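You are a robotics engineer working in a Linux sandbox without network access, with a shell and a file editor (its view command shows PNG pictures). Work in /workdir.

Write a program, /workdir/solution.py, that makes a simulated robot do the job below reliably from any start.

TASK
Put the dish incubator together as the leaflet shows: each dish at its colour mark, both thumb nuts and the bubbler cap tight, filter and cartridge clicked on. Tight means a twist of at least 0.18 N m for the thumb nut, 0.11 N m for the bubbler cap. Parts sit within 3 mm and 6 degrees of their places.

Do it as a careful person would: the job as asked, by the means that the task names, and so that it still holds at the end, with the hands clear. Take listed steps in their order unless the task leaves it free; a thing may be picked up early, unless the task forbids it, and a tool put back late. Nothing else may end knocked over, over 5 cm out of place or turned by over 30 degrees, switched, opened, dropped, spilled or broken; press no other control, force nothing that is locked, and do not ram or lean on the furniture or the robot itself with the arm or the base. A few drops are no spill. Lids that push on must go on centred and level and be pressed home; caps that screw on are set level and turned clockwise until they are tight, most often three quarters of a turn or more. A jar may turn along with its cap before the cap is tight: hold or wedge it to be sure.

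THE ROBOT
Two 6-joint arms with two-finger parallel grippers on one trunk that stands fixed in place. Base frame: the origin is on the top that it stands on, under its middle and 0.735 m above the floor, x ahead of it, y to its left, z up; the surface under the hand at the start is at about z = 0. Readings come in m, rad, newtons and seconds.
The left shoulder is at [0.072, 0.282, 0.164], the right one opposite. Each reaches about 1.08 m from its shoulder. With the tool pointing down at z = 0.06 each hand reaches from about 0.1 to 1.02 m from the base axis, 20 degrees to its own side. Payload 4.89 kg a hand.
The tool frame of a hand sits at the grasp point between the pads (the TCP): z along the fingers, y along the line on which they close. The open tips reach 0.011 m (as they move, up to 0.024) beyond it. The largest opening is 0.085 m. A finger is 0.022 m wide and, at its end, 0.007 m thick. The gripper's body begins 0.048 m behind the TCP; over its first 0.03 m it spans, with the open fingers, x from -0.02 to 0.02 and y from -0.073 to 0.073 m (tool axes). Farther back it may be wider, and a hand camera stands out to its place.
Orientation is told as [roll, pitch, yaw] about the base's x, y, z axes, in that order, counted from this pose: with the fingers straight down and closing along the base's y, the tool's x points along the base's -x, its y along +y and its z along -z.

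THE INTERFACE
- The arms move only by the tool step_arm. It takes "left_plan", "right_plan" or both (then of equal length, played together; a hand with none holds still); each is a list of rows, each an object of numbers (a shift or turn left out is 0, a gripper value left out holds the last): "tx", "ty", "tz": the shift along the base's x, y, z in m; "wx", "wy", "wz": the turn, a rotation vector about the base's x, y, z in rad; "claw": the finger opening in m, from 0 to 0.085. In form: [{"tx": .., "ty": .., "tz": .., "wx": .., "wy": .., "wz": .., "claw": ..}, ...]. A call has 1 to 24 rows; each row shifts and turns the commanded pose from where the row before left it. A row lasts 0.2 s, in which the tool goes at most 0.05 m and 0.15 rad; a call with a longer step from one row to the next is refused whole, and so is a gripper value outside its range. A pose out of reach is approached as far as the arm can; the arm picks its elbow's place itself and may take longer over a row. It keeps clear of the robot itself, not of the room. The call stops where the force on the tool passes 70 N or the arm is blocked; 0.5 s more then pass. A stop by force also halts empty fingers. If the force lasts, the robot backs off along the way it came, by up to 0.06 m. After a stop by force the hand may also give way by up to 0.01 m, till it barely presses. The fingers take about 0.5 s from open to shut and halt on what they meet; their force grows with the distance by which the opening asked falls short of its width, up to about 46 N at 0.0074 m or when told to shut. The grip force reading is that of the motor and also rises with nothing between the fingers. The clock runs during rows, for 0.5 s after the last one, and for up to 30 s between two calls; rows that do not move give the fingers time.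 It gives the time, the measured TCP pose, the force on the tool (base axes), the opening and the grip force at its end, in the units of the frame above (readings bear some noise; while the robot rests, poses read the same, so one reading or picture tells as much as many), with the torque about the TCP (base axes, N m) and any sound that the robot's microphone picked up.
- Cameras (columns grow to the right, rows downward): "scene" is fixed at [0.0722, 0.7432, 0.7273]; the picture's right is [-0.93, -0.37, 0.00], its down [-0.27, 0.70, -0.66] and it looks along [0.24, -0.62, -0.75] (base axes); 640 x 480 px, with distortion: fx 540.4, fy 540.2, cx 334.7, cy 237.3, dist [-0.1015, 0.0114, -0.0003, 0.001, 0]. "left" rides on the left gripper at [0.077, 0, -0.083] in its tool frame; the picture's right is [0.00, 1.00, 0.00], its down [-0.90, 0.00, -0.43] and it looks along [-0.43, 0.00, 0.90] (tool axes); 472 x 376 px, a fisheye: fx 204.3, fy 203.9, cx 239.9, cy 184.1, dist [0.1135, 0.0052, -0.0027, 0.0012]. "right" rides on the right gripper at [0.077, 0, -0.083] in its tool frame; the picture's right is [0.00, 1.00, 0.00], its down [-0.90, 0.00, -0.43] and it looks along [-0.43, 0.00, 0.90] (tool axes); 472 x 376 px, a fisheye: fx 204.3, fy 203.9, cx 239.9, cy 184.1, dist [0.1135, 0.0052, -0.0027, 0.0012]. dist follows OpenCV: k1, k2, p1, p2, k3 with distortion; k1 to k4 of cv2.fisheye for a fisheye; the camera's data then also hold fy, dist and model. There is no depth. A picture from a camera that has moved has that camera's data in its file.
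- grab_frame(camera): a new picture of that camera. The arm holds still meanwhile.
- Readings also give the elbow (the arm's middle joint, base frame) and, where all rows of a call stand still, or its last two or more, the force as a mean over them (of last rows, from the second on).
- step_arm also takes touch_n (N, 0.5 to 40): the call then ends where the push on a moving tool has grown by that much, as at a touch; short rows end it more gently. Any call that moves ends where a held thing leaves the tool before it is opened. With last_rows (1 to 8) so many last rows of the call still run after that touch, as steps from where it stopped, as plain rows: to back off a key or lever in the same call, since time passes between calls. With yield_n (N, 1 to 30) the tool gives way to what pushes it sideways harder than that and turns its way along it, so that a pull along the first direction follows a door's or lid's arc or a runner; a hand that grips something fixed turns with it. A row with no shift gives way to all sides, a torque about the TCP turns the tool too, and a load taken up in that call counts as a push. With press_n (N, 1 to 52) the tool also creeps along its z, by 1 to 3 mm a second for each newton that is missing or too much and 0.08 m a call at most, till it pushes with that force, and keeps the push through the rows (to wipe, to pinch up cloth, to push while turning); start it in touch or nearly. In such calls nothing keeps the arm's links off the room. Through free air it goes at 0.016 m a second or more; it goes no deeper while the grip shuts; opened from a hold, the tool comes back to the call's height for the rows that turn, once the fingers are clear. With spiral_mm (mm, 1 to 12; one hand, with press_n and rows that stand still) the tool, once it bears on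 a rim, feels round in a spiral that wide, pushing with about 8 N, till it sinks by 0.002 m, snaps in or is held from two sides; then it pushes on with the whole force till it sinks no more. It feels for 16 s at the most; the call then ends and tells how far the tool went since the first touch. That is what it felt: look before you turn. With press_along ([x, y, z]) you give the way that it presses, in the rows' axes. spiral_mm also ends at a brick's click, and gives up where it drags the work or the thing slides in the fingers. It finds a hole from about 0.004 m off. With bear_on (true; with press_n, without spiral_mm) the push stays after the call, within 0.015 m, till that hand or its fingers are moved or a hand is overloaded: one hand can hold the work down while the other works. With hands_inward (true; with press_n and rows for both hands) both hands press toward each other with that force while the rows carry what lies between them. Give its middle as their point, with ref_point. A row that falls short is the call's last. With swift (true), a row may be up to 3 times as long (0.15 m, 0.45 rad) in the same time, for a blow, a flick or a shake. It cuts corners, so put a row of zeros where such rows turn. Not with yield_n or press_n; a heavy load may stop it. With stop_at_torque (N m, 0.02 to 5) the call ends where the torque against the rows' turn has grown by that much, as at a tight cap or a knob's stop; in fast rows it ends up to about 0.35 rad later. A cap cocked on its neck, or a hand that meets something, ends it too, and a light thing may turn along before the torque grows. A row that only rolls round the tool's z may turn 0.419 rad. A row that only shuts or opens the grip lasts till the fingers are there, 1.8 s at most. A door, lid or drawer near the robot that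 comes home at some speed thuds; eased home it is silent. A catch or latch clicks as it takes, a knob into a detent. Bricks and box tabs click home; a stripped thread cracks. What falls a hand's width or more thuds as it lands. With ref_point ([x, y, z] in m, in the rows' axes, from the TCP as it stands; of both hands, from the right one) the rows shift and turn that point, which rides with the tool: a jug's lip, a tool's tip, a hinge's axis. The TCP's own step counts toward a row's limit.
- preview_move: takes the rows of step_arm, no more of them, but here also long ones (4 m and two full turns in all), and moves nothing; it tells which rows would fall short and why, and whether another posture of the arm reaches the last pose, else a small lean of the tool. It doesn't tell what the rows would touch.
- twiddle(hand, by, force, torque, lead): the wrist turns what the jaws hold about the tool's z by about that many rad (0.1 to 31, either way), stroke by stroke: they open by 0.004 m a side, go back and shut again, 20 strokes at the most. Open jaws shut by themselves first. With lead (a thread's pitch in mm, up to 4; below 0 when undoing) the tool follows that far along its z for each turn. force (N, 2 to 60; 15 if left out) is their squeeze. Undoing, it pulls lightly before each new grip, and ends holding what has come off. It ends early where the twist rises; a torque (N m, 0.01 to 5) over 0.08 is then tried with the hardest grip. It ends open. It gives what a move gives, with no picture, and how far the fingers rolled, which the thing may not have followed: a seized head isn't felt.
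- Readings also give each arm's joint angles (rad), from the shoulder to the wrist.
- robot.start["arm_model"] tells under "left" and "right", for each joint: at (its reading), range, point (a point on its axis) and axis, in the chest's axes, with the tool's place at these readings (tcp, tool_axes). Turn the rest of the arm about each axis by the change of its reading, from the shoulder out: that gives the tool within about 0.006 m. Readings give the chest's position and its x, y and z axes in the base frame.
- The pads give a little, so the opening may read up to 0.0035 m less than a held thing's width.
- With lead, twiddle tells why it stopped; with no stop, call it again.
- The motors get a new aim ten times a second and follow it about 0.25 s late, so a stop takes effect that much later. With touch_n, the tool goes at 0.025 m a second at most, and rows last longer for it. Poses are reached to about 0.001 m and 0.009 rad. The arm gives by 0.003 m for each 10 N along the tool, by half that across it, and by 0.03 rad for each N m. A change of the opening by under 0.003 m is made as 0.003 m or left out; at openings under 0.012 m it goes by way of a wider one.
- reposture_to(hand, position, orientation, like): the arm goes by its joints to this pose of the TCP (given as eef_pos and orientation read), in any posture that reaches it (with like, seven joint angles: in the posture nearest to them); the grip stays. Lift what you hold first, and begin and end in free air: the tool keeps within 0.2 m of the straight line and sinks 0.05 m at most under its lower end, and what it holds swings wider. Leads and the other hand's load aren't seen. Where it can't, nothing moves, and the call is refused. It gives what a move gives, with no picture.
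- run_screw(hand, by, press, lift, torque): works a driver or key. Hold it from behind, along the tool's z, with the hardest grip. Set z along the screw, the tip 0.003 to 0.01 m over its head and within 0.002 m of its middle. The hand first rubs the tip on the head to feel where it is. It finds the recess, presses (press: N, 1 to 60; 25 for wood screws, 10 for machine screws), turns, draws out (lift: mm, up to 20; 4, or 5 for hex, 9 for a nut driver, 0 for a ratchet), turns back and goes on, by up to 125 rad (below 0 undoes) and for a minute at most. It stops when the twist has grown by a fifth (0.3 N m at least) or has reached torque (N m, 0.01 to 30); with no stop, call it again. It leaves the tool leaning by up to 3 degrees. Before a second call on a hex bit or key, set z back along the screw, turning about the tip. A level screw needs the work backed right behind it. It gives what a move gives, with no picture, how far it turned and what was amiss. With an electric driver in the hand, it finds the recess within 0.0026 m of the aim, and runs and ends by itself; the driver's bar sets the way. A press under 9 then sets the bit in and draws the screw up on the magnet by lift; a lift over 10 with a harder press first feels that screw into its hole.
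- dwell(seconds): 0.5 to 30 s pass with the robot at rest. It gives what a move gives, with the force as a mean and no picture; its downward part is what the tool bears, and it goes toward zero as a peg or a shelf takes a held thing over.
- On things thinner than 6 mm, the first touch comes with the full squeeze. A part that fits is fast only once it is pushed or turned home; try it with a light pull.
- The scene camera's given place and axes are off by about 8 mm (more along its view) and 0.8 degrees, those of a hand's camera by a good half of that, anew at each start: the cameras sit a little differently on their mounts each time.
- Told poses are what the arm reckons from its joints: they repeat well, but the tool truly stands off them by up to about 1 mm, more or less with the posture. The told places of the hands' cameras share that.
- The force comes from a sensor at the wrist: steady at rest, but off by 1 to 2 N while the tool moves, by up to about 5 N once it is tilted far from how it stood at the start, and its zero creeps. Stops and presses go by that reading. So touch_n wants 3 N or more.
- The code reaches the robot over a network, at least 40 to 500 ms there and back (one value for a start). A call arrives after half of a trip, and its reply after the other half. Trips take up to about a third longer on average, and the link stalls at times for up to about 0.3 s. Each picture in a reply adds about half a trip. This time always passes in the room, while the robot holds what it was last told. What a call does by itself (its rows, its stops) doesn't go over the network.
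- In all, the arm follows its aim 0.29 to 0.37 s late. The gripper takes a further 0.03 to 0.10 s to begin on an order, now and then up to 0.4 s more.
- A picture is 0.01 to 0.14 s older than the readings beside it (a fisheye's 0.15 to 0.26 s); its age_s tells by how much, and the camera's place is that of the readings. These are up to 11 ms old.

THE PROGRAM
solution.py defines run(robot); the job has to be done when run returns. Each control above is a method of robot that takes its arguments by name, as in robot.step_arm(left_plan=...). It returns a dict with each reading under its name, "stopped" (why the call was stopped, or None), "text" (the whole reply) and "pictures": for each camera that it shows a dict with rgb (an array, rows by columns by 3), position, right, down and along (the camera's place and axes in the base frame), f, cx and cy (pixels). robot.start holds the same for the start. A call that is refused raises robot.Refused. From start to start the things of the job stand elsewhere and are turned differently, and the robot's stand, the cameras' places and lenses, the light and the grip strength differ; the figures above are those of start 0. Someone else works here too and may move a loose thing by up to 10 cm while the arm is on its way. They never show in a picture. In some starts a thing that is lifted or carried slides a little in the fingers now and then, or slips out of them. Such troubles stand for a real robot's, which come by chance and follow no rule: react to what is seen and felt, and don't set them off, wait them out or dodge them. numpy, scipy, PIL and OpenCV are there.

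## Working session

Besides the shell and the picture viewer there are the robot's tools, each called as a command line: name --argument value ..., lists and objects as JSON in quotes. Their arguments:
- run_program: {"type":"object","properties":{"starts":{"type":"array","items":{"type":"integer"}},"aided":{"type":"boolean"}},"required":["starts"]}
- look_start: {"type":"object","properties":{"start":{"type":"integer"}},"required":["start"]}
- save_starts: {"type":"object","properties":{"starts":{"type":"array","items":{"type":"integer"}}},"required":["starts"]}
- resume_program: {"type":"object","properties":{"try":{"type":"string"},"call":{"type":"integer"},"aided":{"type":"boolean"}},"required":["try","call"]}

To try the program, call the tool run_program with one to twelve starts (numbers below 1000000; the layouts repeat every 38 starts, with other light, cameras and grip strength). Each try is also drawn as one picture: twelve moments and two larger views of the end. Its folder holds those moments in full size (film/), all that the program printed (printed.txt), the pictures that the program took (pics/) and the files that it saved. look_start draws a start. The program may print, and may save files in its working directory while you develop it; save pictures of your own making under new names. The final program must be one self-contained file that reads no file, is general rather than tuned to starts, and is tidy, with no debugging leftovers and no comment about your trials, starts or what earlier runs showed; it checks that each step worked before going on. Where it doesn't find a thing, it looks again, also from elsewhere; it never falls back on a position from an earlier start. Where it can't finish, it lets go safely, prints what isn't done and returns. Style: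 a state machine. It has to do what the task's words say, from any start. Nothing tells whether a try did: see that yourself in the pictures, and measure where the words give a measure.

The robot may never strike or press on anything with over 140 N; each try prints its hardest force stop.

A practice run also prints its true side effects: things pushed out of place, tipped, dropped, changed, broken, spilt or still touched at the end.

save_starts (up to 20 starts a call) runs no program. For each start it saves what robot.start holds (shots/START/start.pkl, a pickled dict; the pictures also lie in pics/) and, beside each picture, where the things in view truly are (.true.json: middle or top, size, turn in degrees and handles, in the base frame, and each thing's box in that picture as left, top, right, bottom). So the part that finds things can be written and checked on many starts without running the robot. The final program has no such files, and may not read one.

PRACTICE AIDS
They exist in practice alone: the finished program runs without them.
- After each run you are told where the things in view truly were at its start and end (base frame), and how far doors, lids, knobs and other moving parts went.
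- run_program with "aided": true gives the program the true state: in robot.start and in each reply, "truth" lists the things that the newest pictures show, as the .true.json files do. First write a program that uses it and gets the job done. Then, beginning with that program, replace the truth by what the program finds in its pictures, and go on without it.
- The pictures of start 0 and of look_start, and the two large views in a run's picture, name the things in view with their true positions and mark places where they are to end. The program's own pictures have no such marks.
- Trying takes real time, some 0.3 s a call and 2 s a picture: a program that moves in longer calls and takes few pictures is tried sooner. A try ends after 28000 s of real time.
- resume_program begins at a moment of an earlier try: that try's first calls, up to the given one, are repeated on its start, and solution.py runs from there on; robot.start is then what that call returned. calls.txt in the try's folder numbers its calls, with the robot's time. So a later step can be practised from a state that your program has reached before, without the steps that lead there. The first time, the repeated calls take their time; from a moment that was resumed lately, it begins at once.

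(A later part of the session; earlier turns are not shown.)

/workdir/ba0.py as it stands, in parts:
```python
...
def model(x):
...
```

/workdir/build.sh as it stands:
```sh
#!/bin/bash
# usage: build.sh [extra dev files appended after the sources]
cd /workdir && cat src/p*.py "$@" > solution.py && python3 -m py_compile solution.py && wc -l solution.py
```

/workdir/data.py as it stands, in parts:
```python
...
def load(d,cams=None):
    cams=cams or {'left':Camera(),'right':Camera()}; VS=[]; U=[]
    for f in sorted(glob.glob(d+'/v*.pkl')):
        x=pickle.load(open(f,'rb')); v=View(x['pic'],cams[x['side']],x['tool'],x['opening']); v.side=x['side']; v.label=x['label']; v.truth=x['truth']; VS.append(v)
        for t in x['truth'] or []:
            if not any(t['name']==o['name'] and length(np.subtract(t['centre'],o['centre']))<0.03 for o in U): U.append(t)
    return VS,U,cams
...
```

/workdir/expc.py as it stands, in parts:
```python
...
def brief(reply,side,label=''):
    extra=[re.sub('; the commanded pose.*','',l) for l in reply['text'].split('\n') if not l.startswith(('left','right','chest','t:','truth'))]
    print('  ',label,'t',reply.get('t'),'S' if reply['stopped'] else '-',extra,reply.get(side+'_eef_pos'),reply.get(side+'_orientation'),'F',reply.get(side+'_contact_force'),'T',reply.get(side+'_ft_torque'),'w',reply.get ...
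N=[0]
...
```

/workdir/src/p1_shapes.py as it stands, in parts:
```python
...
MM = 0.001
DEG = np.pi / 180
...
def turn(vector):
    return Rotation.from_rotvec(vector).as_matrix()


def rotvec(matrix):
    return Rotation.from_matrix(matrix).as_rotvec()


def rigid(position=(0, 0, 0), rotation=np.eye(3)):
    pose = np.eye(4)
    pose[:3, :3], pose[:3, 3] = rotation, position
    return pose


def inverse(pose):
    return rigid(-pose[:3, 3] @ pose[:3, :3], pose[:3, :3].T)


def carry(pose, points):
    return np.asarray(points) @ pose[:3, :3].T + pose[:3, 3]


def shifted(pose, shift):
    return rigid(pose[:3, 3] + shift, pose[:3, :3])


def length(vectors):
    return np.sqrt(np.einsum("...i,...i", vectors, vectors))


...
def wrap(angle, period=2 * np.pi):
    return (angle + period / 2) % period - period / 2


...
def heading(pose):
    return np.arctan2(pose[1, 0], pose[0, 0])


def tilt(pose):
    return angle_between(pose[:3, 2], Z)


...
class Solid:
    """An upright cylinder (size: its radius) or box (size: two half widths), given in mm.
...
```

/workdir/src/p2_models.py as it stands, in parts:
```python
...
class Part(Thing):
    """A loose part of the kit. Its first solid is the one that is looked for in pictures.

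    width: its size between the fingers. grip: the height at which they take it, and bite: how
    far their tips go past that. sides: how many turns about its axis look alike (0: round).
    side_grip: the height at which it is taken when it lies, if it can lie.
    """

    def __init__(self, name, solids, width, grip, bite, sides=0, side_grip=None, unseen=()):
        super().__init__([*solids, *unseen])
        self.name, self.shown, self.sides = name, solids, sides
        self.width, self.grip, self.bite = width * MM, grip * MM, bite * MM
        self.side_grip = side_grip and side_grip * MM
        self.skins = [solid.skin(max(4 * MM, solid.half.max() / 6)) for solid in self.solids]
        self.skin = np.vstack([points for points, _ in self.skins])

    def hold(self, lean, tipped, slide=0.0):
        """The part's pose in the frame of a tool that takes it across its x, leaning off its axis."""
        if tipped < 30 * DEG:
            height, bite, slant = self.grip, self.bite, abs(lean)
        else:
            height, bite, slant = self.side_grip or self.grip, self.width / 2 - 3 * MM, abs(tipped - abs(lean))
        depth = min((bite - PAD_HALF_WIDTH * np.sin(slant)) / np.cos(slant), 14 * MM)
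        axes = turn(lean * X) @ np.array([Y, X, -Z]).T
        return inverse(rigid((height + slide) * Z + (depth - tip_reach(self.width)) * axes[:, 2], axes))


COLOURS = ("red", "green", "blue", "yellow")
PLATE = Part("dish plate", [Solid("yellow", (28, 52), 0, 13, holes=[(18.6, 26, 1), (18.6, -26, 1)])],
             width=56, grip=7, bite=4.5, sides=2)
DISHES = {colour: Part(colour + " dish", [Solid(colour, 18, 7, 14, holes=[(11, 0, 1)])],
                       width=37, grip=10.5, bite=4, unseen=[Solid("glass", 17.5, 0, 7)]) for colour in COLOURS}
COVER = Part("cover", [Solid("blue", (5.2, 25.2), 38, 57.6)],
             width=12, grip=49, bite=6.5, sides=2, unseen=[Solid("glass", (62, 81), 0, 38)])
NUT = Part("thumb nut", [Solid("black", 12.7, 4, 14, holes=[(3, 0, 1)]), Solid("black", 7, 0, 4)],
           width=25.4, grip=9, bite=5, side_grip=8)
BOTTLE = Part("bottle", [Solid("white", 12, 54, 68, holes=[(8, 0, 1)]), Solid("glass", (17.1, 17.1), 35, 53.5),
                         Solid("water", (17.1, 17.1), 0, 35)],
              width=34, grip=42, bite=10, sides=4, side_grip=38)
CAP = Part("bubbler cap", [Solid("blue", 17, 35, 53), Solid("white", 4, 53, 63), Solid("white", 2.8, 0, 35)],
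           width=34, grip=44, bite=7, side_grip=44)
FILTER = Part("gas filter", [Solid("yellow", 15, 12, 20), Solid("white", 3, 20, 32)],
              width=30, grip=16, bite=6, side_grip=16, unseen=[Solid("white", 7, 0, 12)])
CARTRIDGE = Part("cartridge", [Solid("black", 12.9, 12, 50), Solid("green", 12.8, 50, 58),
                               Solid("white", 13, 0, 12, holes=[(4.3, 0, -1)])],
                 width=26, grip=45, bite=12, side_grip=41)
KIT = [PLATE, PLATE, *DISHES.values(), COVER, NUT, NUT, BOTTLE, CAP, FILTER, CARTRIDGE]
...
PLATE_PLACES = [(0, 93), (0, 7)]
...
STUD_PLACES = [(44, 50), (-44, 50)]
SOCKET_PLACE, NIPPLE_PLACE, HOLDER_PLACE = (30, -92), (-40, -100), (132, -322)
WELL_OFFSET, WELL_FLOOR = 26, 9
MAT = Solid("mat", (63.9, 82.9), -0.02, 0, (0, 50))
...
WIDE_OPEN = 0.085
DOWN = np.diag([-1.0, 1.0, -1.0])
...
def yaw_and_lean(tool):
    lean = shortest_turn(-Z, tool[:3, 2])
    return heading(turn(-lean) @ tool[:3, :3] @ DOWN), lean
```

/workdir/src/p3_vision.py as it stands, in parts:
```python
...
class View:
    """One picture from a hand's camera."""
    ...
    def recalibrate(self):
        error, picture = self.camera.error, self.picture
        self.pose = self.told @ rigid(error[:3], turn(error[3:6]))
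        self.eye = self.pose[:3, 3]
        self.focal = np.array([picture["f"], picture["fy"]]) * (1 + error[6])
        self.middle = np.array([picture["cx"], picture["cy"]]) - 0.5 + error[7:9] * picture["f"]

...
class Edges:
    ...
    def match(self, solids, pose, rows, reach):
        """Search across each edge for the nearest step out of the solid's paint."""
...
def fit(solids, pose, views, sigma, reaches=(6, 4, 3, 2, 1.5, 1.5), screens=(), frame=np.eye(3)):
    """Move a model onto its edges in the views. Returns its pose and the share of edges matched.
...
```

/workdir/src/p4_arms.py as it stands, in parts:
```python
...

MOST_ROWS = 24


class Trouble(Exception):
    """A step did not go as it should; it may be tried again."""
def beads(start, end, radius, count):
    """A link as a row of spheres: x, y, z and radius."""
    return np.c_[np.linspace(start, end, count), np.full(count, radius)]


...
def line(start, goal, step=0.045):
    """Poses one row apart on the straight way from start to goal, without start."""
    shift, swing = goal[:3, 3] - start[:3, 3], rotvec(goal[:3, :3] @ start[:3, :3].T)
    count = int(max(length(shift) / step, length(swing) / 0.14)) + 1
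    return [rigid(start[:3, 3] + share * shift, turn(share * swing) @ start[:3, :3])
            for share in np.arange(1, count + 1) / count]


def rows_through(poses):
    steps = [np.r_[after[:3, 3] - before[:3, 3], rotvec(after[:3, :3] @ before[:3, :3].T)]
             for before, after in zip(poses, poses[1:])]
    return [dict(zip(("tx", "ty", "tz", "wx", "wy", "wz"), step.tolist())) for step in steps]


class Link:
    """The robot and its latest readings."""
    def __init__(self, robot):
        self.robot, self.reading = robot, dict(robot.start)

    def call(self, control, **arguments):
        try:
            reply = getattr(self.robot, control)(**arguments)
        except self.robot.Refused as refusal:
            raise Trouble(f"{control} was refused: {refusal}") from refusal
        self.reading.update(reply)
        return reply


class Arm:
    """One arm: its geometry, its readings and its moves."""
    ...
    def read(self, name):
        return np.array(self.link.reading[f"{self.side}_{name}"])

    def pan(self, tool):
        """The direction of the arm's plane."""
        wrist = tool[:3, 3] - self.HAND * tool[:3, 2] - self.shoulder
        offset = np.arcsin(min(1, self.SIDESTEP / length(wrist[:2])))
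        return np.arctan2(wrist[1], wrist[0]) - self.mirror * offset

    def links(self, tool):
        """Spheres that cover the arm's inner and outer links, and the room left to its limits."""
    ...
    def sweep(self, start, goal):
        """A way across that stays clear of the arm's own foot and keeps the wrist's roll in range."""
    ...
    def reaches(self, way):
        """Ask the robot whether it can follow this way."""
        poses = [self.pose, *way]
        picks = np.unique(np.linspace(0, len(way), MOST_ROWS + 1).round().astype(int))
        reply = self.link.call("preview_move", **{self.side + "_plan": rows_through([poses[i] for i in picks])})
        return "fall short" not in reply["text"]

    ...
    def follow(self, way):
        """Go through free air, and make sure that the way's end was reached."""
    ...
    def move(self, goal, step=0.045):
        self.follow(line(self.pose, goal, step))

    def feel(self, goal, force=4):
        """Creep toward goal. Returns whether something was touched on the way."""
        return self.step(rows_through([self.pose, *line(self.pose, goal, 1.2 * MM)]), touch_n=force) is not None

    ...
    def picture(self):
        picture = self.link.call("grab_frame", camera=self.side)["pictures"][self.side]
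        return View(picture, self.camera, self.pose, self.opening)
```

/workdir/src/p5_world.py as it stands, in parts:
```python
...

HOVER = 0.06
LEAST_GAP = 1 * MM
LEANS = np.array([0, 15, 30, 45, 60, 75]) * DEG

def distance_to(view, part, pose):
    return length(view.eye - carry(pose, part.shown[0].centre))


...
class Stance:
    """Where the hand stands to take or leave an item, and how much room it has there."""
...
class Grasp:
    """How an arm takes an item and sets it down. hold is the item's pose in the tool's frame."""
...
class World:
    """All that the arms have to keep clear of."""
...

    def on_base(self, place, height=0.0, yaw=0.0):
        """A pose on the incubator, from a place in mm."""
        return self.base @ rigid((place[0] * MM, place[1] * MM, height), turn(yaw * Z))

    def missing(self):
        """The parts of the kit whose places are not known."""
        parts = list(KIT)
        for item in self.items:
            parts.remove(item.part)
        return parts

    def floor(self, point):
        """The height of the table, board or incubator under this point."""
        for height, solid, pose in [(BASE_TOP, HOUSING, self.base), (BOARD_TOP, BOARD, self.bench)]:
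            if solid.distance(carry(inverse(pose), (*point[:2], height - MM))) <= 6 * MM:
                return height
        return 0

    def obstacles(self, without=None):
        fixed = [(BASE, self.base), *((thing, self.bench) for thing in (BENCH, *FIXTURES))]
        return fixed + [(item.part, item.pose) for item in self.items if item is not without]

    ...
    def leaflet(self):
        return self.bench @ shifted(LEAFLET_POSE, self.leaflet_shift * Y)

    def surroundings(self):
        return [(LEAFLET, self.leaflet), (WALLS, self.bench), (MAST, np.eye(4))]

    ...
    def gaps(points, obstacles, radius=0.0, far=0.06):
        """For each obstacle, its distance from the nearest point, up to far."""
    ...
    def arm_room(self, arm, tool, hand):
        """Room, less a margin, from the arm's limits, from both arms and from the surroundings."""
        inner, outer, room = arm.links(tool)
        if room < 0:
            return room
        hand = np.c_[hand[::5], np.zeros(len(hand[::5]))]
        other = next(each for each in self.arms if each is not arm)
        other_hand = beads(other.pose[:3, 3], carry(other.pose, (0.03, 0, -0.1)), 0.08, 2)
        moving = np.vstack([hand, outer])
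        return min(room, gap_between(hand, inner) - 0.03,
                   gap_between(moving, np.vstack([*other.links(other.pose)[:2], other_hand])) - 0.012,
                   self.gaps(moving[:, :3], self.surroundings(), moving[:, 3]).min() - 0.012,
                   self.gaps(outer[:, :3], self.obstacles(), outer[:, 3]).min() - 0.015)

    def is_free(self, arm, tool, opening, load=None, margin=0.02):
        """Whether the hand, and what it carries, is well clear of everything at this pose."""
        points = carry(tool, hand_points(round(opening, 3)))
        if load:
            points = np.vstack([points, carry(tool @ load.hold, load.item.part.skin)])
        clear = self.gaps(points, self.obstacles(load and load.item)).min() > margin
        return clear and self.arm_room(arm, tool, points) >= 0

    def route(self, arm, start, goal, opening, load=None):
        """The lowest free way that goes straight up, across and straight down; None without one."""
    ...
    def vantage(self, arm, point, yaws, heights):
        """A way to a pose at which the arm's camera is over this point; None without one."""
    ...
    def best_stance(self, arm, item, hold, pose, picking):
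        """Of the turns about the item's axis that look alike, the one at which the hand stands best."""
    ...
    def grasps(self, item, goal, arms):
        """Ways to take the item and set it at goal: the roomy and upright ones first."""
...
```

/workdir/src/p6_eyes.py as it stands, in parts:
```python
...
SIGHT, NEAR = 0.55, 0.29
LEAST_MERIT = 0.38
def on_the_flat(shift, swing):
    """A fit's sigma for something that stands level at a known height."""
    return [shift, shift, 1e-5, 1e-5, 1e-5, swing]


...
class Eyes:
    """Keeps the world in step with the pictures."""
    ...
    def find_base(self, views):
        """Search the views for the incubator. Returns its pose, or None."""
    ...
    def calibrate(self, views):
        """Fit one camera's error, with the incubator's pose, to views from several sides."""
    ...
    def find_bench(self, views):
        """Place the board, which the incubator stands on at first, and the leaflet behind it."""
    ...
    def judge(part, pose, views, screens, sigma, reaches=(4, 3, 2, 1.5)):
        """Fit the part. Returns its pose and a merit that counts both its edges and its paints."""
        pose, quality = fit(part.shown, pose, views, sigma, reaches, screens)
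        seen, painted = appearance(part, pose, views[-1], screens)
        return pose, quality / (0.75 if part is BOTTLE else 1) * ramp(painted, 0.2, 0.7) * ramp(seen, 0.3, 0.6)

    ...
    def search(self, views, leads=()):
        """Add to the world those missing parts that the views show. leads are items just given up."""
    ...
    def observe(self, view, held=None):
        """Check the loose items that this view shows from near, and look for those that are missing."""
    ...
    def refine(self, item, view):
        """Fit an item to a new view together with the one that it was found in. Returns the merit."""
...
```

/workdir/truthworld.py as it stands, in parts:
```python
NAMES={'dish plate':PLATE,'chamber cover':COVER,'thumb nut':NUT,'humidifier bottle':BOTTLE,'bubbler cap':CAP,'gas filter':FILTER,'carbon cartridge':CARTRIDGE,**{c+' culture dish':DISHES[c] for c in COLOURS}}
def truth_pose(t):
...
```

```bash
cd /workdir && python3 - <<'E'
import re
def sub(f,a,b,n=1):
    s=open(f).read(); assert s.count(a)>=1,(f,a); open(f,'w').write(s.replace(a,b,n))
# ---- p2
sub('src/p2_models.py','''    side_grip: the height at which it is taken when it lies, if it can lie.
    """

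    def __init__(self, name, solids, width, grip, bite, sides=0, side_grip=None, unseen=()):
        super().__init__([*solids, *unseen])
        self.name, self.shown, self.sides = name, solids, sides
''','''    side_grip: the height at which it is taken when it lies, if it can lie.
    """

    def __init__(self, name, solids, width, grip, bite, sides=0, side_grip=None, unseen=(), fragile=False):
        super().__init__([*solids, *unseen])
        self.name, self.shown, self.sides = name, solids, sides
        self.shut = (width - 4) * MM if fragile else 0.0
''')
sub('src/p2_models.py','''    def hold(self, lean''','''    def likest(self, pose, model):
        """Of the poses in which the part looks as it does at pose, the nearest to model."""
        between = inverse(pose) @ model
        twist = np.arctan2(between[1, 0] - between[0, 1], between[0, 0] + between[1, 1])
        if self.sides:
            twist -= wrap(twist, 2 * np.pi / self.sides)
        return pose @ rigid(rotation=turn(twist * Z))

    def apart(self, first, second):
        """The distance and the angle between two poses of the part."""
        first, key = self.likest(first, second), self.shown[0].centre
        return length(carry(first, key) - carry(second, key)), length(rotvec(first[:3, :3] @ second[:3, :3].T))

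    def hold(self, lean''')
sub('src/p2_models.py','''width=37, grip=10.5, bite=4, unseen=[Solid("glass", 17.5, 0, 7)]) for colour in COLOURS}''','''width=37, grip=10.5, bite=4, unseen=[Solid("glass", 17.5, 0, 7)], fragile=True)
          for colour in COLOURS}''')
# ---- p4
sub('src/p4_arms.py','''        self.robot, self.reading = robot, dict(robot.start)
''','''        self.robot, self.reading, self.sounds = robot, dict(robot.start), ""
''')
sub('src/p4_arms.py','''        self.reading.update(reply)
''','''        self.reading.update(reply)
        self.sounds += str(reply.get("heard", ""))
''')
s=open('src/p4_arms.py').read()
s=s[:s.index('    def feel(self')]+'''    def feel(self, goal, force=4, step=1.2 * MM):
        """Creep toward goal. Returns whether something was touched on the way."""
        return self.step(rows_through([self.pose, *line(self.pose, goal, step)]), touch_n=force) is not None

    def lower(self, goal):
        """Come down between things, and stop at any touch."""
        if self.feel(goal, 6, 4 * MM):
            raise Trouble(f"the {self.side} hand met something on its way down")

    def rise(self, height=HOVER):
        self.move(shifted(self.pose, height * Z), 0.025)

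    def press(self, force, rows, **options):
        self.step([{}] * rows, press_n=force, press_along=[0, 0, -1], **options)

    def ease_off(self):
        """Take away the push that a press leaves behind."""
        if self.read("contact_force")[2] > 7:
            self.feel(shifted(self.pose, 12 * MM * Z), step=0.5 * MM)

    def set_fingers(self, opening):
        if abs(opening - self.opening) > 1.5 * MM:
            self.step([{"claw": float(np.clip(opening, 0, WIDE_OPEN))}, {}, {}])

    def holds(self, part):
        return abs(self.opening - part.width) < 2.5 * MM

    def picture(self, other):
        picture = self.link.call("grab_frame", camera=self.side)["pictures"][self.side]
        body = np.vstack([self.links(self.pose)[0], *other.links(other.pose)[:2]])
        return View(picture, self.camera, self.pose, self.opening, body)
'''
s=s.replace('MOST_ROWS = 24\n','MOST_ROWS = 24\nHOVER = 0.06\n')
open('src/p4_arms.py','w').write(s)
# ---- p5
sub('src/p5_world.py','HOVER = 0.06\n','CRUISE = 0.09\n')
sub('src/p5_world.py','''        other = next(each for each in self.arms if each is not arm)
        other_hand = beads(other.pose[:3, 3], carry(other.pose, (0.03, 0, -0.1)), 0.08, 2)''','''        other = self.other(arm)
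        other_hand = beads(other.rest[:3, 3], carry(other.rest, (0.03, 0, -0.1)), 0.08, 2)''')
sub('src/p5_world.py','other.links(other.pose)','other.links(other.rest)')
sub('src/p5_world.py','''    def on_base(self''','''    def other(self, arm):
        return self.arms[1 - self.arms.index(arm)]

    def on_base(self''')
sub('src/p5_world.py','''from both arms and from the surroundings''','''from itself, the resting arm and the surroundings''')
sub('src/p5_world.py','''        clear = self.gaps(points, self.obstacles(load and load.item)).min() > margin
''','''        clear = points[:, 2].min() > CRUISE and self.gaps(points, self.obstacles(load and load.item)).min() > margin
''')
sub('src/p5_world.py','''    def floor(self''','''    def loose(self, part):
        return [item for item in self.items if item.part is part and not item.seated]

    def floor(self''')
s=open('src/p5_world.py').read()
s+='''
    def spots(self, item, near):
        """Poses in which the item could rest, clear of all else, on the board or the table."""
        part, others = item.part, self.obstacles(item)[:1] + self.obstacles(item)[2:] + self.surroundings()
        rotations = [turn(yaw * DEG * Z) @ turn(90 * DEG * X) for yaw in range(0, 360, 45)] if part is CAP else [
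            self.base[:3, :3] @ turn(yaw * DEG * Z) for yaw in ((0, 90) if part.sides == 2 else (0,))]
        grid = itertools.product(np.arange(-200, 201, 40) * MM, np.arange(-480, 481, 40) * MM, [0])
        for point in sorted(carry(self.bench, list(grid)), key=lambda point: length(point - near)):
            for rotation in rotations:
                skin = (part.skin - part.middle) @ rotation.T + point
                floors = {self.floor(corner) for corner in skin[::5] + 0.5 * (skin[::5] - point)}
                if len(floors) == 1 and on_table(point):
                    rise = (max(floors) - skin[:, 2].min()) * Z
                    if self.gaps(skin + rise, others).min() > 0.035:
                        yield rigid(point + rise - rotation @ part.middle, rotation)
'''
s=s.replace('''def distance_to(''','''def on_table(point):
    return point[0] > 0.15


def distance_to(''')
open('src/p5_world.py','w').write(s)
# ---- p6
s=open('src/p6_eyes.py').read()
s+='''
    def look(self, arm, held=None):
        """Take a picture and bring the world up to date with it."""
        view = arm.picture(self.world.other(arm))
        self.observe(view, held)
        return view

    def in_hand(self, item, view, hold):
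        """Fit an item between the fingers, where it can only slide and swing. Returns its hold and the merit."""
        part, tool, screens = item.part, view.tool, self.screens(item)
        sigma = [3 * MM, 0.5 * MM, 3 * MM, 0.3 * DEG, 8 * DEG, 0.3 * DEG]
        pose, quality = fit(part.shown, tool @ hold, [view], sigma, screens=screens, frame=tool[:3, :3])
        return inverse(tool) @ pose, quality

    def settle(self, item, view, sigma):
        """Fit a seated item anew, where the view shows it well. Returns the merit."""
        pose, merit = self.judge(item.part, item.pose, [view], self.screens(item), sigma)
        if merit > LEAST_MERIT:
            item.pose = pose
        return merit
'''
open('src/p6_eyes.py','w').write(s)
E
cat > src/p7_job.py <<'E'


# ---------------------------------------------------------------- the job

MOST_TROUBLES = 12
LOOK_TURNS = np.array([0, 40, -40, 80, -80, 120, -120]) * DEG
LOOKOUTS = list(itertools.product((60, 190, -70), (0, -200, 200, -380, 380, -540, 540)))


@dataclass
class Step:
    """One picture of the leaflet. Sizes are in mm, on the incubator.

    entry is how far above its final height the part meets what guides it, and loose how far above
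    it comes to rest. It is then screwed down (pitch, twist), clicked on, or left as it is.
    """

    part: Part
    place: tuple
    height: float = 0
    entry: float = 0
    loose: float = 0
    yaw: float = 0
    carrier: "Step" = None
    pitch: float = 0
    twist: float = 0
    clicks: bool = False
    item: Item = None
    done: bool = False

    def nominal(self, world):
        return world.on_base(self.place, self.height * MM, self.yaw)

    def final(self, world):
        """Where the part belongs, given where the part under it has come to stand."""
        goal = self.nominal(world)
        if self.carrier:
            goal = self.carrier.item.pose @ inverse(self.carrier.nominal(world)) @ goal
        return goal

    def rest(self, world):
        return shifted(self.final(world), self.loose * MM * Z)


def leaflet_steps(marks):
    plates = {place[1]: Step(PLATE, place, yaw=90 * DEG) for place in PLATE_PLACES}
    dishes = [Step(DISHES[colour], (np.sign(x) * WELL_OFFSET, y), WELL_FLOOR, entry=4, carrier=plates[y])
              for colour, (x, y) in marks.items()]
    nuts = [Step(NUT, place, 38, entry=16, loose=6, pitch=1, twist=0.3) for place in STUD_PLACES]
    bottle = Step(BOTTLE, SOCKET_PLACE, entry=18)
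    cap = Step(CAP, SOCKET_PLACE, 20, entry=48, loose=9, carrier=bottle, pitch=3, twist=0.22)
    return [*plates.values(), *dishes, Step(COVER, (0, 50), entry=18), *nuts, bottle, cap,
            Step(FILTER, SOCKET_PLACE, 73, entry=9, loose=1, carrier=cap, clicks=True),
            Step(CARTRIDGE, NIPPLE_PLACE, entry=10, loose=1, clicks=True)]


class Job:
    """The state machine. Each state is a method that returns the next one."""

    def __init__(self, robot):
        self.link = Link(robot)
        self.arms = [Arm(self.link, side) for side in ("left", "right")]
        self.world = World(self.arms)
        self.eyes = Eyes(self.world)
        self.arm, self.steps, self.step, self.grasp = self.arms[0], [], None, None
        self.holding, self.troubles, self.last_seen = False, 0, {}

    def run(self):
        state = self.survey
        while state:
            try:
                state = state()
            except Trouble as trouble:
                print(f"{self.step.part.name if self.step else 'survey'}: {trouble}")
                self.troubles += 1
                state = self.recover if self.troubles < MOST_TROUBLES else self.finish

    # ------------------------------------------------------------ moves shared by the states

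    def park(self, arm):
        if length((arm.pose - arm.rest)[:3, 3]) > 10 * MM:
            above = shifted(arm.pose, max(0, 0.42 - arm.pose[2, 3]) * Z)
            way = self.steps and self.world.route(arm, arm.pose, arm.rest, arm.opening)
            arm.follow(way or line(arm.pose, above) + arm.sweep(above, arm.rest))

    def travel(self, arm, way, opening=None):
        """Take this arm along a free way, with the other one out of the way."""
        if not way:
            raise Trouble(f"there is no free way for the {arm.side} hand")
        self.park(self.world.other(arm))
        self.arm = arm
        if opening:
            arm.set_fingers(min(opening, arm.opening))
        arm.follow(way)
        if opening:
            arm.set_fingers(opening)

    def hover(self, arm, stance):
        above = shifted(stance.tool, HOVER * Z)
        self.travel(arm, self.world.route(arm, arm.pose, above, min(stance.opening, arm.opening)), stance.opening)

    def go_over(self, arm, point, yaws, heights):
        """Bring the arm's camera over a point. Returns whether that could be done."""
        self.park(self.world.other(arm))
        way = self.world.vantage(arm, point, yaws, heights)
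        if not way or not arm.reaches(way):
            return False
        self.travel(arm, way, WIDE_OPEN)
        return True

    def look_at(self, point, heights):
        """Look at a point from above with whichever arm can, from another side at each new try."""
        for arm in sorted(self.arms, key=lambda arm: (arm is not self.arm) * 0.15 + length(arm.shoulder - point)):
            yaws = arm.pan(rigid(point, DOWN)) + np.roll(LOOK_TURNS, -self.troubles)
            if self.go_over(arm, point, yaws, heights):
                return self.eyes.look(arm)
        return None

    def arms_in_turn(self):
        return [self.arm, self.world.other(self.arm)]

    def can_do(self, grasp):
        """Whether there is a way to the grasp's two stances, and the arm can follow it."""
        arm, world = grasp.arm, self.world
        there = world.route(arm, arm.pose, grasp.pick.tool, grasp.pick.opening)
        onward = there and world.route(arm, grasp.pick.tool, grasp.place.tool, grasp.item.part.width, grasp)
        if not onward:
            return False
        self.park(world.other(arm))
        return arm.reaches(there + onward)

    def first_grasp(self, item, goal):
        return next(filter(self.can_do, self.world.grasps(item, goal, self.arms_in_turn())), None)

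    def let_go(self):
        grasp = self.grasp
        grasp.item.pose = grasp.arm.pose @ grasp.hold
        grasp.arm.ease_off()
        grasp.arm.set_fingers(grasp.place.opening)
        self.holding = False
        grasp.arm.rise()

    def forget(self, item):
        self.last_seen[item.part] = item.key
        self.world.items = [each for each in self.world.items if each is not item]

    # ------------------------------------------------------------ states

    def survey(self):
        """Find the incubator, learn the cameras' errors on it, and list the parts."""
        world, eyes = self.world, self.eyes
        for arm in self.arms:
            self.park(arm)
        views = [arm.picture(world.other(arm)) for arm in self.arms]
        world.base = world.bench = eyes.find_base(views)
        if world.base is None:
            raise Trouble("the incubator is not in sight")
        wide = []
        for arm in self.arms:
            facing = heading(world.base)
            if self.go_over(arm, world.on_base((60, -200 * arm.mirror))[:3, 3], facing + LOOK_TURNS / 2, (0.3, 0.36)):
                wide.append(arm.picture(world.other(arm)))
            near = [arm.picture(world.other(arm)) for side in np.array([-55, 20, 95]) * DEG * arm.mirror
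                    if self.go_over(arm, carry(world.base, MAT.centre), facing + side + LOOK_TURNS / 3, (0.14, 0.18))]
            if len(near) < 2 or not eyes.calibrate(near):
                raise Trouble(f"the {arm.side} camera did not get a clear look at the incubator")
        for view in views + wide:
            view.recalibrate()
        eyes.find_bench(wide + views)
        eyes.search(wide)
        self.steps, self.troubles = leaflet_steps(eyes.marks), 0
        return self.choose

    def choose(self):
        """Take up the first step that is not done."""
        step = next((step for step in self.steps if not step.done), None)
        if step is not self.step:
            self.step, self.troubles = step, 0
        if step is None:
            return self.finish
        if step.item:
            return self.check
        loose = self.world.loose(step.part)
        if not loose:
            return self.seek
        return self.plan if min(item.distance for item in loose) < NEAR else self.inspect

    def seek(self):
        """Look round for the step's part, beginning where it was last seen."""
        part, world = self.step.part, self.world
        points = [world.on_base(place)[:3, 3] for place in LOOKOUTS]
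        if part in self.last_seen:
            points = sorted([self.last_seen[part], *points], key=lambda point: length(point - self.last_seen[part]))
        for point in points:
            if self.look_at(point, (0.22, 0.28, 0.34)) and world.loose(part):
                return self.choose
        self.troubles += 3
        raise Trouble("it was not found")

    def inspect(self):
        """Look from near at a part that has been seen from afar only."""
        item = min(self.world.loose(self.step.part), key=lambda item: item.distance)
        self.last_seen[item.part] = item.key
        self.look_at(item.key, (0.14, 0.17, 0.2))
        return self.plan if self.world.loose(item.part) else self.seek

    def plan(self):
        """Choose an item and a grasp: straight to its place, or else to a spot from which that works."""
        step, world = self.step, self.world
        goal = step.rest(world)
        items = sorted(world.loose(step.part), key=lambda item: (item.distance > NEAR, tilt(item.pose) > 3 * DEG))
        self.grasp = next(filter(None, (self.first_grasp(item, goal) for item in items)), None)
        self.aside = self.grasp is None
        for item in items if self.aside else ():
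            lies = item.pose
            for spot in itertools.islice(world.spots(item, (item.key + 2 * goal[:3, 3]) / 3), 40):
                item.pose = spot
                onward = next(world.grasps(item, goal, self.arms), None)
                item.pose = lies
                self.grasp = onward and self.first_grasp(item, spot)
                if self.grasp:
                    return self.approach
        if self.grasp is None:
            self.forget(items[0])
            raise Trouble("neither hand can take it")
        return self.approach

    def approach(self):
        """Stand over the item, look again, and aim at where it is now."""
        grasp, world = self.grasp, self.world
        arm, part, expected = grasp.arm, grasp.item.part, grasp.pick.tool @ grasp.hold
        self.last_seen[part] = grasp.item.key
        self.hover(arm, grasp.pick)
        view = self.eyes.look(arm)
        item = min(world.loose(part), key=lambda item: part.apart(item.pose, expected)[0], default=None)
        if item is None or part.apart(item.pose, expected)[0] > 15 * MM:
            raise Trouble("it is no longer where it was seen")
        if self.eyes.refine(item, view) < LEAST_MERIT:
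            self.forget(item)
            raise Trouble("it cannot be made out from above")
        gripping = part.likest(item.pose, expected)
        tool = gripping @ inverse(grasp.hold)
        stance = part.apart(gripping, expected)[1] < 20 * DEG and world.stance(arm, tool, item, gripping)
        if not stance:
            raise Trouble("it lies otherwise than it seemed")
        grasp.item, grasp.pick = item, Stance(*stance, tool)
        return self.grip

    def grip(self):
        """Come down round the item and close the fingers on it."""
        grasp = self.grasp
        arm, item = grasp.arm, grasp.item
        arm.move(shifted(grasp.pick.tool, 0.75 * HOVER * Z))
        arm.set_fingers(grasp.pick.opening)
        arm.lower(grasp.pick.tool)
        arm.set_fingers(item.part.shut)
        if not arm.holds(item.part):
            self.forget(item)
            raise Trouble("the fingers did not close on it")
        self.holding = True
        self.seen_hold, _ = self.eyes.in_hand(item, arm.picture(self.world.other(arm)), grasp.hold)
        return self.put_aside if self.aside else self.deliver

    def deliver(self):
        """Carry the item over its place, and look at the place and at how the item sits in the hand."""
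        grasp, step, world = self.grasp, self.step, self.world
        arm, item = grasp.arm, grasp.item
        above = shifted(grasp.place.tool, (step.entry - step.loose + 25) * MM * Z)
        self.travel(arm, world.route(arm, arm.pose, above, item.part.width, grasp))
        item.pose = arm.pose @ grasp.hold
        view = self.eyes.look(arm, item)
        if step.carrier:
            self.eyes.settle(step.carrier.item, view, on_the_flat(1 * MM, 1 * DEG))
        seen_hold, _ = self.eyes.in_hand(item, view, self.seen_hold)
        shift, swing = item.part.apart(seen_hold, self.seen_hold)
        if shift > 1.5 * MM or swing > 3 * DEG:
            grasp.hold, self.seen_hold = seen_hold @ inverse(self.seen_hold) @ grasp.hold, seen_hold
        tool = item.part.likest(step.rest(world), grasp.place.tool @ grasp.hold) @ inverse(grasp.hold)
        grasp.place.tool, moved = tool, length((tool - grasp.place.tool)[:2, 3])
        if moved > 15 * MM:
            raise Trouble("its place has moved")
        return self.seat

    def seat(self):
        """Lower the item by feel until it rests in its place, and let go."""
        grasp, step = self.grasp, self.step
        arm, tool = grasp.arm, grasp.place.tool
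        arm.move(shifted(tool, (step.entry - step.loose + 20) * MM * Z))
        arm.lower(shifted(tool, (step.entry - step.loose + 6) * MM * Z))
        if not arm.feel(shifted(tool, -8 * MM * Z)):
            raise Trouble("nothing bears it at its place")
        if step.entry and (arm.pose - tool)[2, 3] > 2 * MM:
            arm.press(9, 3, spiral_mm=3)
            arm.ease_off()
        if step.entry > 5 and (arm.pose - tool)[2, 3] > 4.5 * MM:
            raise Trouble("it does not go in")
        self.link.sounds = ""
        self.let_go()
        step.item, grasp.item.seated = grasp.item, True
        step.item.pose = step.rest(self.world)
        return self.check

    def put_aside(self):
        """Set the item down on the spot that its grasp names."""
        grasp = self.grasp
        arm, tool = grasp.arm, grasp.place.tool
        self.travel(arm, self.world.route(arm, arm.pose, shifted(tool, 0.025 * Z), grasp.item.part.width, grasp))
        arm.feel(shifted(tool, -12 * MM * Z))
        self.let_go()
        grasp.item.distance = np.inf
        return self.choose

    def upright_stance(self, item):
        hold = item.part.hold(0, 0)
        for arm in self.arms_in_turn():
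            stance = self.world.best_stance(arm, item, hold, item.pose, True)
            if stance:
                return Grasp(arm, item, hold, stance, stance, stance.cost)
        raise Trouble("neither hand can stand over it")

    def check(self):
        """Look from above whether the item has come to rest in its place."""
        step, item = self.step, self.step.item
        if step.loose or length(yaw_and_lean(self.arm.pose)[1]) > 20 * DEG:
            self.grasp = self.upright_stance(item)
            self.hover(self.grasp.arm, self.grasp.pick)
        view = self.eyes.look(self.arm)
        merit = self.eyes.settle(item, view, on_the_flat(3 * MM, 5 * DEG))
        shift, swing = item.part.apart(item.pose, step.rest(self.world))
        if merit < LEAST_MERIT or shift > 2.3 * MM or swing > 4 * DEG:
            step.item, item.seated = None, False
            raise Trouble("it does not sit right")
        step.done = not step.loose
        return self.choose if step.done else self.screw if step.pitch else self.click

    def take_again(self):
        """Come down round the seated item, upright. Returns the tool's pose there."""
        grasp = self.grasp
        tool = grasp.item.part.likest(grasp.item.pose, grasp.pick.tool @ grasp.hold) @ inverse(grasp.hold)
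        grasp.arm.move(shifted(tool, 0.75 * HOVER * Z))
        grasp.arm.lower(tool)
        return tool

    def screw(self):
        """Turn a nut or the cap clockwise until it takes the twist."""
        step, arm, tool = self.step, self.grasp.arm, self.take_again()
        turns, due, tight = 0, step.loose / step.pitch, False
        while not tight and turns < due + 3:
            arm.move(shifted(tool, -min(turns, due) * step.pitch * MM * Z))
            reply = self.link.call("twiddle", hand=arm.side, by=3 * np.pi, torque=step.twist, lead=step.pitch)
            turns += max(reply["fingers rolled"] / (2 * np.pi), 0.2)
            tight = "torque asked" in str(reply["stopped"])
        arm.set_fingers(self.grasp.pick.opening)
        arm.move(shifted(tool, HOVER * Z))
        if not tight:
            raise Trouble("it did not get tight")
        step.item.pose = shifted(step.item.pose, -step.loose * MM * Z)
        view = self.eyes.look(arm)
        self.eyes.settle(step.item, view, [1e-5, 1e-5, 5 * MM, 1e-5, 1e-5, 1e-5])
        step.done = True
        return self.choose

    def click(self):
        """Push the filter or the cartridge down, harder and harder, until it is heard to snap on."""
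        step, arm, tool = self.step, self.grasp.arm, self.take_again()
        arm.set_fingers(step.part.shut)
        for force in (20, 32, 43, 52):
            if "snap" not in self.link.sounds:
                arm.press(force, 10)
        arm.ease_off()
        arm.set_fingers(self.grasp.pick.opening)
        arm.move(shifted(tool, HOVER * Z))
        if "snap" not in self.link.sounds:
            raise Trouble("it did not click")
        step.item.pose = shifted(step.item.pose, -step.loose * MM * Z)
        step.done = True
        return self.choose

    def recover(self):
        """Get the hand empty and clear, so that the step can begin again."""
        arm, grasp = self.arm, self.grasp
        if not self.steps:
            return self.survey
        if self.holding and not arm.holds(grasp.item.part):
            self.holding = False
            grasp.item.pose = arm.pose @ grasp.hold
            self.forget(grasp.item)
        if self.holding:
            grasp.place = grasp.pick
            return self.put_aside
        if arm.opening < self.step.part.width + 4 * MM:
            arm.set_fingers(self.step.part.width + 10 * MM)
        if arm.pose[2, 3] < 0.2:
            arm.rise()
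        return self.choose

    def finish(self):
        """Take the hands clear and tell what is left undone."""
        for arm in self.arms:
            self.park(arm)
        undone = [step.part.name for step in self.steps if not step.done]
        print("Not done: " + (", ".join(undone) or "everything") if undone or not self.steps else "All done.")


def run(robot):
    Job(robot).run()
E
cat > log.py <<'E'


# ======== dev logging only
import pickle, time, re
np.set_printoptions(precision=1, suppress=True, linewidth=200)
NAMES={'dish plate':PLATE,'chamber cover':COVER,'thumb nut':NUT,'humidifier bottle':BOTTLE,'bubbler cap':CAP,'gas filter':FILTER,'carbon cartridge':CARTRIDGE,**{c+' culture dish':DISHES[c] for c in COLOURS}}
class D: n=0; truth=None; job=None; calls=0; state=''
def vs_truth(part,pose):
    best=None
    for t in D.truth or []:
        if NAMES.get(t['name']) is part:
            d=carry(pose,Z*t['size'][2]/2)-np.array(t['centre'])
            if best is None or length(d)<length(best[0]): best=(d,t)
    if best is None: return '-'
    d,t=best
    yaw=wrap(heading(pose)-t['yaw']*DEG,np.pi/2)/DEG if part.sides and t['tilt']<45 else 0
    return 'err%s tilt %d/%d yaw %.0f'%(d/MM,round(tilt(pose)/DEG),t['tilt'],yaw)
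def base_vs_truth(w):
    for t in D.truth or []:
        if 'base' in t['name']: return 'base%s'%((carry(w.base,(0,-.002,0))-t['centre'])[:2]/MM)
    return ''
_call=Link.call
def call(self,control,**a):
    r=_call(self,control,**a); D.calls+=1
    if control=='grab_frame':
        D.truth=r.get('truth')
    elif control!='preview_move':
        extra=[re.sub('; the commanded pose.*','',l)[:150] for l in r['text'].split('\n') if not l.startswith(('left','right','chest','t:','truth','hardest','stops so','strokes'))]
        extra=[l for l in extra if 'changed by as much' not in l]
        if extra: print('     .',control,extra,'z %.1f'%(D.job.arm.pose[2,3]/MM))
    return r
Link.call=call
_pic=Arm.picture
def picture(self,other):
    v=_pic(self,other); j=D.job; w=j.world; v.n=D.n
    pic=dict(v.picture); pic['rgb']=cv2.imencode('.png',pic['rgb'])[1]
    parts=[*dict.fromkeys(KIT)]
    pickle.dump(dict(pic=pic,truth=D.truth,tool=v.tool,opening=self.opening,side=self.side,label=D.state,body=v.body,error=self.camera.error,white=self.camera.white,
        base=w.base,bench=w.bench,shift=w.leaflet_shift,marks=j.eyes.marks,items=[(i.part.name,i.pose,i.seated,i.distance,getattr(i.view,'n',None)) for i in w.items],
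        part=j.step and j.step.part.name,hold=j.grasp and j.grasp.hold),open('v%03d.pkl'%D.n,'wb')); D.n+=1
    return v
Arm.picture=picture
def logged(name):
    f=getattr(Job,name)
    def g(self):
        D.job=self; D.state=name; t=time.process_time(); n=D.n
        try: return f(self)
        finally:
            s,gr,x=self.step,self.grasp,''
            if name=='survey': x='missing %s %s cam %s'%([p.name for p in self.world.missing()],self.eyes.marks,[(a.camera.error[:3]/MM) for a in self.arms])
            if name=='plan' and gr: x='%s lean %.0f/%.0f gap %.1f/%.1f aside %s'%(gr.arm.side,*(length(yaw_and_lean(p.tool)[1])/DEG for p in (gr.pick,gr.place)),gr.pick.gap/MM,gr.place.gap/MM,self.aside)
            if name=='approach': x=vs_truth(s.part,gr.item.pose)
            if name=='grip': x='w %.1f plan %s'%(gr.arm.opening/MM,vs_truth(s.part,gr.arm.pose@gr.hold))
            if name=='deliver': x='hold %s %s'%(vs_truth(s.part,gr.arm.pose@gr.hold),base_vs_truth(self.world))
            if name!='choose': print('%-8s %-11s c%d v%d t%.0f cpu%.1f'%(name,s and s.part.name,D.calls,n,self.link.reading['t'],time.process_time()-t),x)
    setattr(Job,name,g)
for _n in 'survey choose seek inspect plan approach grip deliver seat put_aside check screw click recover finish'.split(): logged(_n)
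_ih=Eyes.in_hand
def in_hand(self,item,view,hold):
    h,q=_ih(self,item,view,hold); k=item.part.shown[0].centre
    print('     in_hand q %.2f d%s a%s'%(q,(carry(h,k)-carry(hold,k))/MM,rotvec(h[:3,:3]@hold[:3,:3].T)/DEG),vs_truth(item.part,view.tool@h)); return h,q
Eyes.in_hand=in_hand
_st=Eyes.settle
def settle(self,item,view,sigma):
    p=item.pose; m=_st(self,item,view,sigma)
    print('     settle %s m %.2f d%s a%.1f'%(item.part.name,m,(item.pose-p)[:3,3]/MM,item.part.apart(item.pose,p)[1]/DEG),vs_truth(item.part,item.pose),base_vs_truth(self.world)); return m
Eyes.settle=settle
_feel=Arm.feel
def feel(self,goal,force=4,step=1.2*MM):
    r=_feel(self,goal,force,step)
    if D.state=='seat' and force==4: print('     feel',r,(self.pose-D.job.grasp.place.tool)[:3,3]/MM,'F',self.read('contact_force'))
    return r
Arm.feel=feel
_run=run
def run(robot):
    t=time.time(); _run(robot); print('real %.0f s, calls %d, pictures %d'%(time.time()-t,D.calls,D.n))
E
./build.sh log.py
```

```text
1796 solution.py
```

run_program --starts '[0]' --aided true

```text
start 0: the program crashed; ended at 77 s after 39 calls; force stops 0; side effects: none; picture: runs/019_start0/film.png
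truly, at the start (base frame, m): dish plate middle [0.219, 0.294, 0.015], turned 157.0 degrees; dish plate middle [0.256, 0.41, 0.015], turned 101.0 degrees; blue culture dish middle [0.263, -0.174, 0.015], turned -86.0 degrees; red culture dish middle [0.323, -0.105, 0.015], turned -86.0 degrees; green culture dish middle [0.327, -0.169, 0.015], turned -86.0 degrees; yellow culture dish middle [0.258, -0.109, 0.015], turned -86.0 degrees; chamber cover middle [0.4, 0.342, 0.037], turned -86.0 degrees; humidifier bottle middle [0.405, 0.18, 0.042], turned 88.0 degrees; thumb nut middle [0.268, -0.241, 0.015], turned -86.0 degrees; thumb nut middle [0.313, -0.256, 0.015], turned 166.0 degrees; bubbler cap middle [0.454, -0.237, 0.025], turned 28.0 degrees; gas filter middle [0.382, -0.18, 0.024], turned -95.0 degrees; carbon cartridge middle [0.514, -0.15, 0.021], turned 64.0 degrees; incubator leaflet middle [0.618, 0.108, 0.133], turned -86.0 degrees; incubator kit board middle [0.349, 0.088, 0.023], turned -86.0 degrees
truly, at the end (base frame, m): dish plate middle [0.219, 0.294, 0.015], turned 157.0 degrees; dish plate middle [0.256, 0.41, 0.015], turned 101.0 degrees; blue culture dish middle [0.263, -0.174, 0.015], turned -86.0 degrees; red culture dish middle [0.323, -0.105, 0.015], turned -86.0 degrees; green culture dish middle [0.327, -0.169, 0.015], turned -86.0 degrees; yellow culture dish middle [0.258, -0.109, 0.015], turned -86.0 degrees; chamber cover middle [0.4, 0.342, 0.037], turned -86.0 degrees; humidifier bottle middle [0.405, 0.18, 0.042], turned 88.0 degrees; thumb nut middle [0.268, -0.241, 0.015], turned -86.0 degrees; thumb nut middle [0.313, -0.256, 0.015], turned 166.0 degrees; bubbler cap middle [0.454, -0.237, 0.025], turned 28.0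 degrees; gas filter middle [0.382, -0.18, 0.024], turned -95.0 degrees; carbon cartridge middle [0.514, -0.15, 0.021], turned 64.0 degrees; incubator base middle [0.277, 0.083, 0.055], turned -86.0 degrees; incubator kit board middle [0.349, 0.088, 0.023], turned -86.0 degrees
survey   None        c29 v0 t45 cpu8.7 missing [] {'blue': (69, 93), 'red': (69, 7), 'green': (-69, 93), 'yellow': (-69, 7)} cam [array([ 1.3, -2.1, -2.9]), array([ 1.8,  2.6, -4. ])]
inspect  dish plate  c33 v10 t62 cpu0.6 
plan     dish plate  c35 v11 t68 cpu0.1 right lean 0/0 gap 8.0/8.1 aside False
approach dish plate  c39 v11 t77 cpu0.1 err[ 0.2 -0.2 -0.5] tilt 0/0 yaw -0
Traceback (most recent call last):
  File "solution.py", line 1796, in run
    t=time.time(); _run(robot); print('real %.0f s, calls %d, pictures %d'%(time.time()-t,D.calls,D.n))
                   ~~~~^^^^^^^
  File "solution.py", line 1720, in run
    Job(robot).run()
    ~~~~~~~~~~~~~~^^
  File "solution.py", line 1386, in run
    state = state()
  File "solution.py", line 1767, in g
    try: return f(self)
                ~^^^^^^
  File "solution.py", line 1552, in approach
    if self.eyes.refine(item, view) < LEAST_MERIT:
       ~~~~~~~~~~~~~~~~^^^^^^^^^^^^
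  File "solution.py", line 1288, in refine
    part, views = item.part, [item.view, view][item.view is view or item.distance > NEAR:]
                             ~~~~~~~~~~~~~~~~~^^^^^^^^^^^^^^^^^^^^^^^^^^^^^^^^^^^^^^^^^^^^
TypeError: slice indices must be integers or None or have an __index__ method
```

```bash
cd /workdir && ls runs/019_start0; python3 - <<'E'
def sub(f,a,b,n=1):
    s=open(f).read(); assert s.count(a)>=1,(f,a); open(f,'w').write(s.replace(a,b,n))
sub('src/p6_eyes.py','''        part, views = item.part, [item.view, view][item.view is view or item.distance > NEAR:]
''','''        part, views = item.part, [view] if item.view is view or item.distance > NEAR else [item.view, view]
''')
sub('log.py','''class D:''','''_print=print; _log=open('log.txt','w')
def print(*a):
    _print(*a,file=_log,flush=True)
    if re.match(r'[a-z ]+: |Not|All|real|FINAL',str(a[0])) and not str(a[0]).startswith(' '): _print(*a)
class D:''')
sub('log.py','''    t=time.time(); _run(robot); print(''','''    t=time.time(); _run(robot); verdict(); print(''')
open('log.py','a').write('''def verdict():
    j=D.job; T=[]
    if D.truth is None: return
    for side in ('left','right','scene'): T+=j.link.call('grab_frame',camera=side)['truth']
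    b=[t for t in T if t['name']=='incubator base']
    if not b: return
    R=turn(Z*(b[0]['yaw']+90)*DEG); R=turn(Z*heading(j.world.base)); p=np.array(b[0]['centre'])+R@(0,.002,0); p[2]=.048; j.world.base=rigid(p,R); out=[]
    for s in j.steps:
        D.truth=T; r=vs_truth(s.part,s.nominal(j.world)); print('     final',s.part.name,r)
        v=[float(x) for x in re.findall(r'-?[0-9.]+',r)] if r!='-' else [99]*6
        if length(np.array(v[:3]))>2.2 or v[4]>2 or abs(v[5])>3: out.append((s.part.name,r))
    print('FINAL off:',out)
''')
E
./build.sh log.py
```

```text
calls.txt
film
film.png
pics
printed.txt
solution.py
v000.pkl
v001.pkl
v002.pkl
v003.pkl
v004.pkl
v005.pkl
v006.pkl
v007.pkl
v008.pkl
v009.pkl
v010.pkl
v011.pkl
1812 solution.py
```

run_program --starts '[0]' --aided true

```text
start 0: the program ran to its end; ended at 891 s after 439 calls; force stops 0; side effects: none; picture: runs/020_start0/film.png
truly, at the start (base frame, m): dish plate middle [0.219, 0.294, 0.015], turned 157.0 degrees; dish plate middle [0.256, 0.41, 0.015], turned 101.0 degrees; blue culture dish middle [0.263, -0.174, 0.015], turned -86.0 degrees; red culture dish middle [0.323, -0.105, 0.015], turned -86.0 degrees; green culture dish middle [0.327, -0.169, 0.015], turned -86.0 degrees; yellow culture dish middle [0.258, -0.109, 0.015], turned -86.0 degrees; chamber cover middle [0.4, 0.342, 0.037], turned -86.0 degrees; humidifier bottle middle [0.405, 0.18, 0.042], turned 88.0 degrees; thumb nut middle [0.268, -0.241, 0.015], turned -86.0 degrees; thumb nut middle [0.313, -0.256, 0.015], turned 166.0 degrees; bubbler cap middle [0.454, -0.237, 0.025], turned 28.0 degrees; gas filter middle [0.382, -0.18, 0.024], turned -95.0 degrees; carbon cartridge middle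 [0.514, -0.15, 0.021], turned 64.0 degrees; incubator leaflet middle [0.618, 0.108, 0.133], turned -86.0 degrees; incubator kit board middle [0.349, 0.088, 0.023], turned -86.0 degrees
truly, at the end (base frame, m): dish plate middle [0.276, 0.093, 0.055], turned 94.0 degrees; dish plate middle [0.27, 0.177, 0.055], turned 94.0 degrees; blue culture dish middle [0.295, 0.18, 0.064], turned -58.0 degrees; red culture dish middle [0.303, 0.095, 0.064], turned -87.0 degrees; green culture dish middle [0.245, 0.175, 0.064], turned -62.0 degrees; yellow culture dish middle [0.25, 0.09, 0.064], turned 162.0 degrees; chamber cover middle [0.4, 0.342, 0.037], turned -86.0 degrees; humidifier bottle middle [0.405, 0.18, 0.042], turned 88.0 degrees; thumb nut middle [0.268, -0.241, 0.015], turned -86.0 degrees; thumb nut middle [0.313, -0.256, 0.015], turned 166.0 degrees; bubbler cap middle [0.463, -0.252, 0.025], turned -58.0 degrees; gas filter middle [0.382, -0.18, 0.024], turned -95.0 degrees; carbon cartridge middle [0.511, -0.148, 0.021], turned 150.0 degrees
dish plate: neither hand can take it
dish plate: neither hand can take it
dish plate: neither hand can take it
dish plate: it lies otherwise than it seemed
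dish plate: neither hand can take it
yellow dish: it does not sit right
yellow dish: it is no longer where it was seen
yellow dish: it was not found
yellow dish: it was not found
yellow dish: it was not found
Not done: yellow dish, cover, thumb nut, thumb nut, bottle, bubbler cap, gas filter, cartridge
real 718 s, calls 439, pictures 108
```

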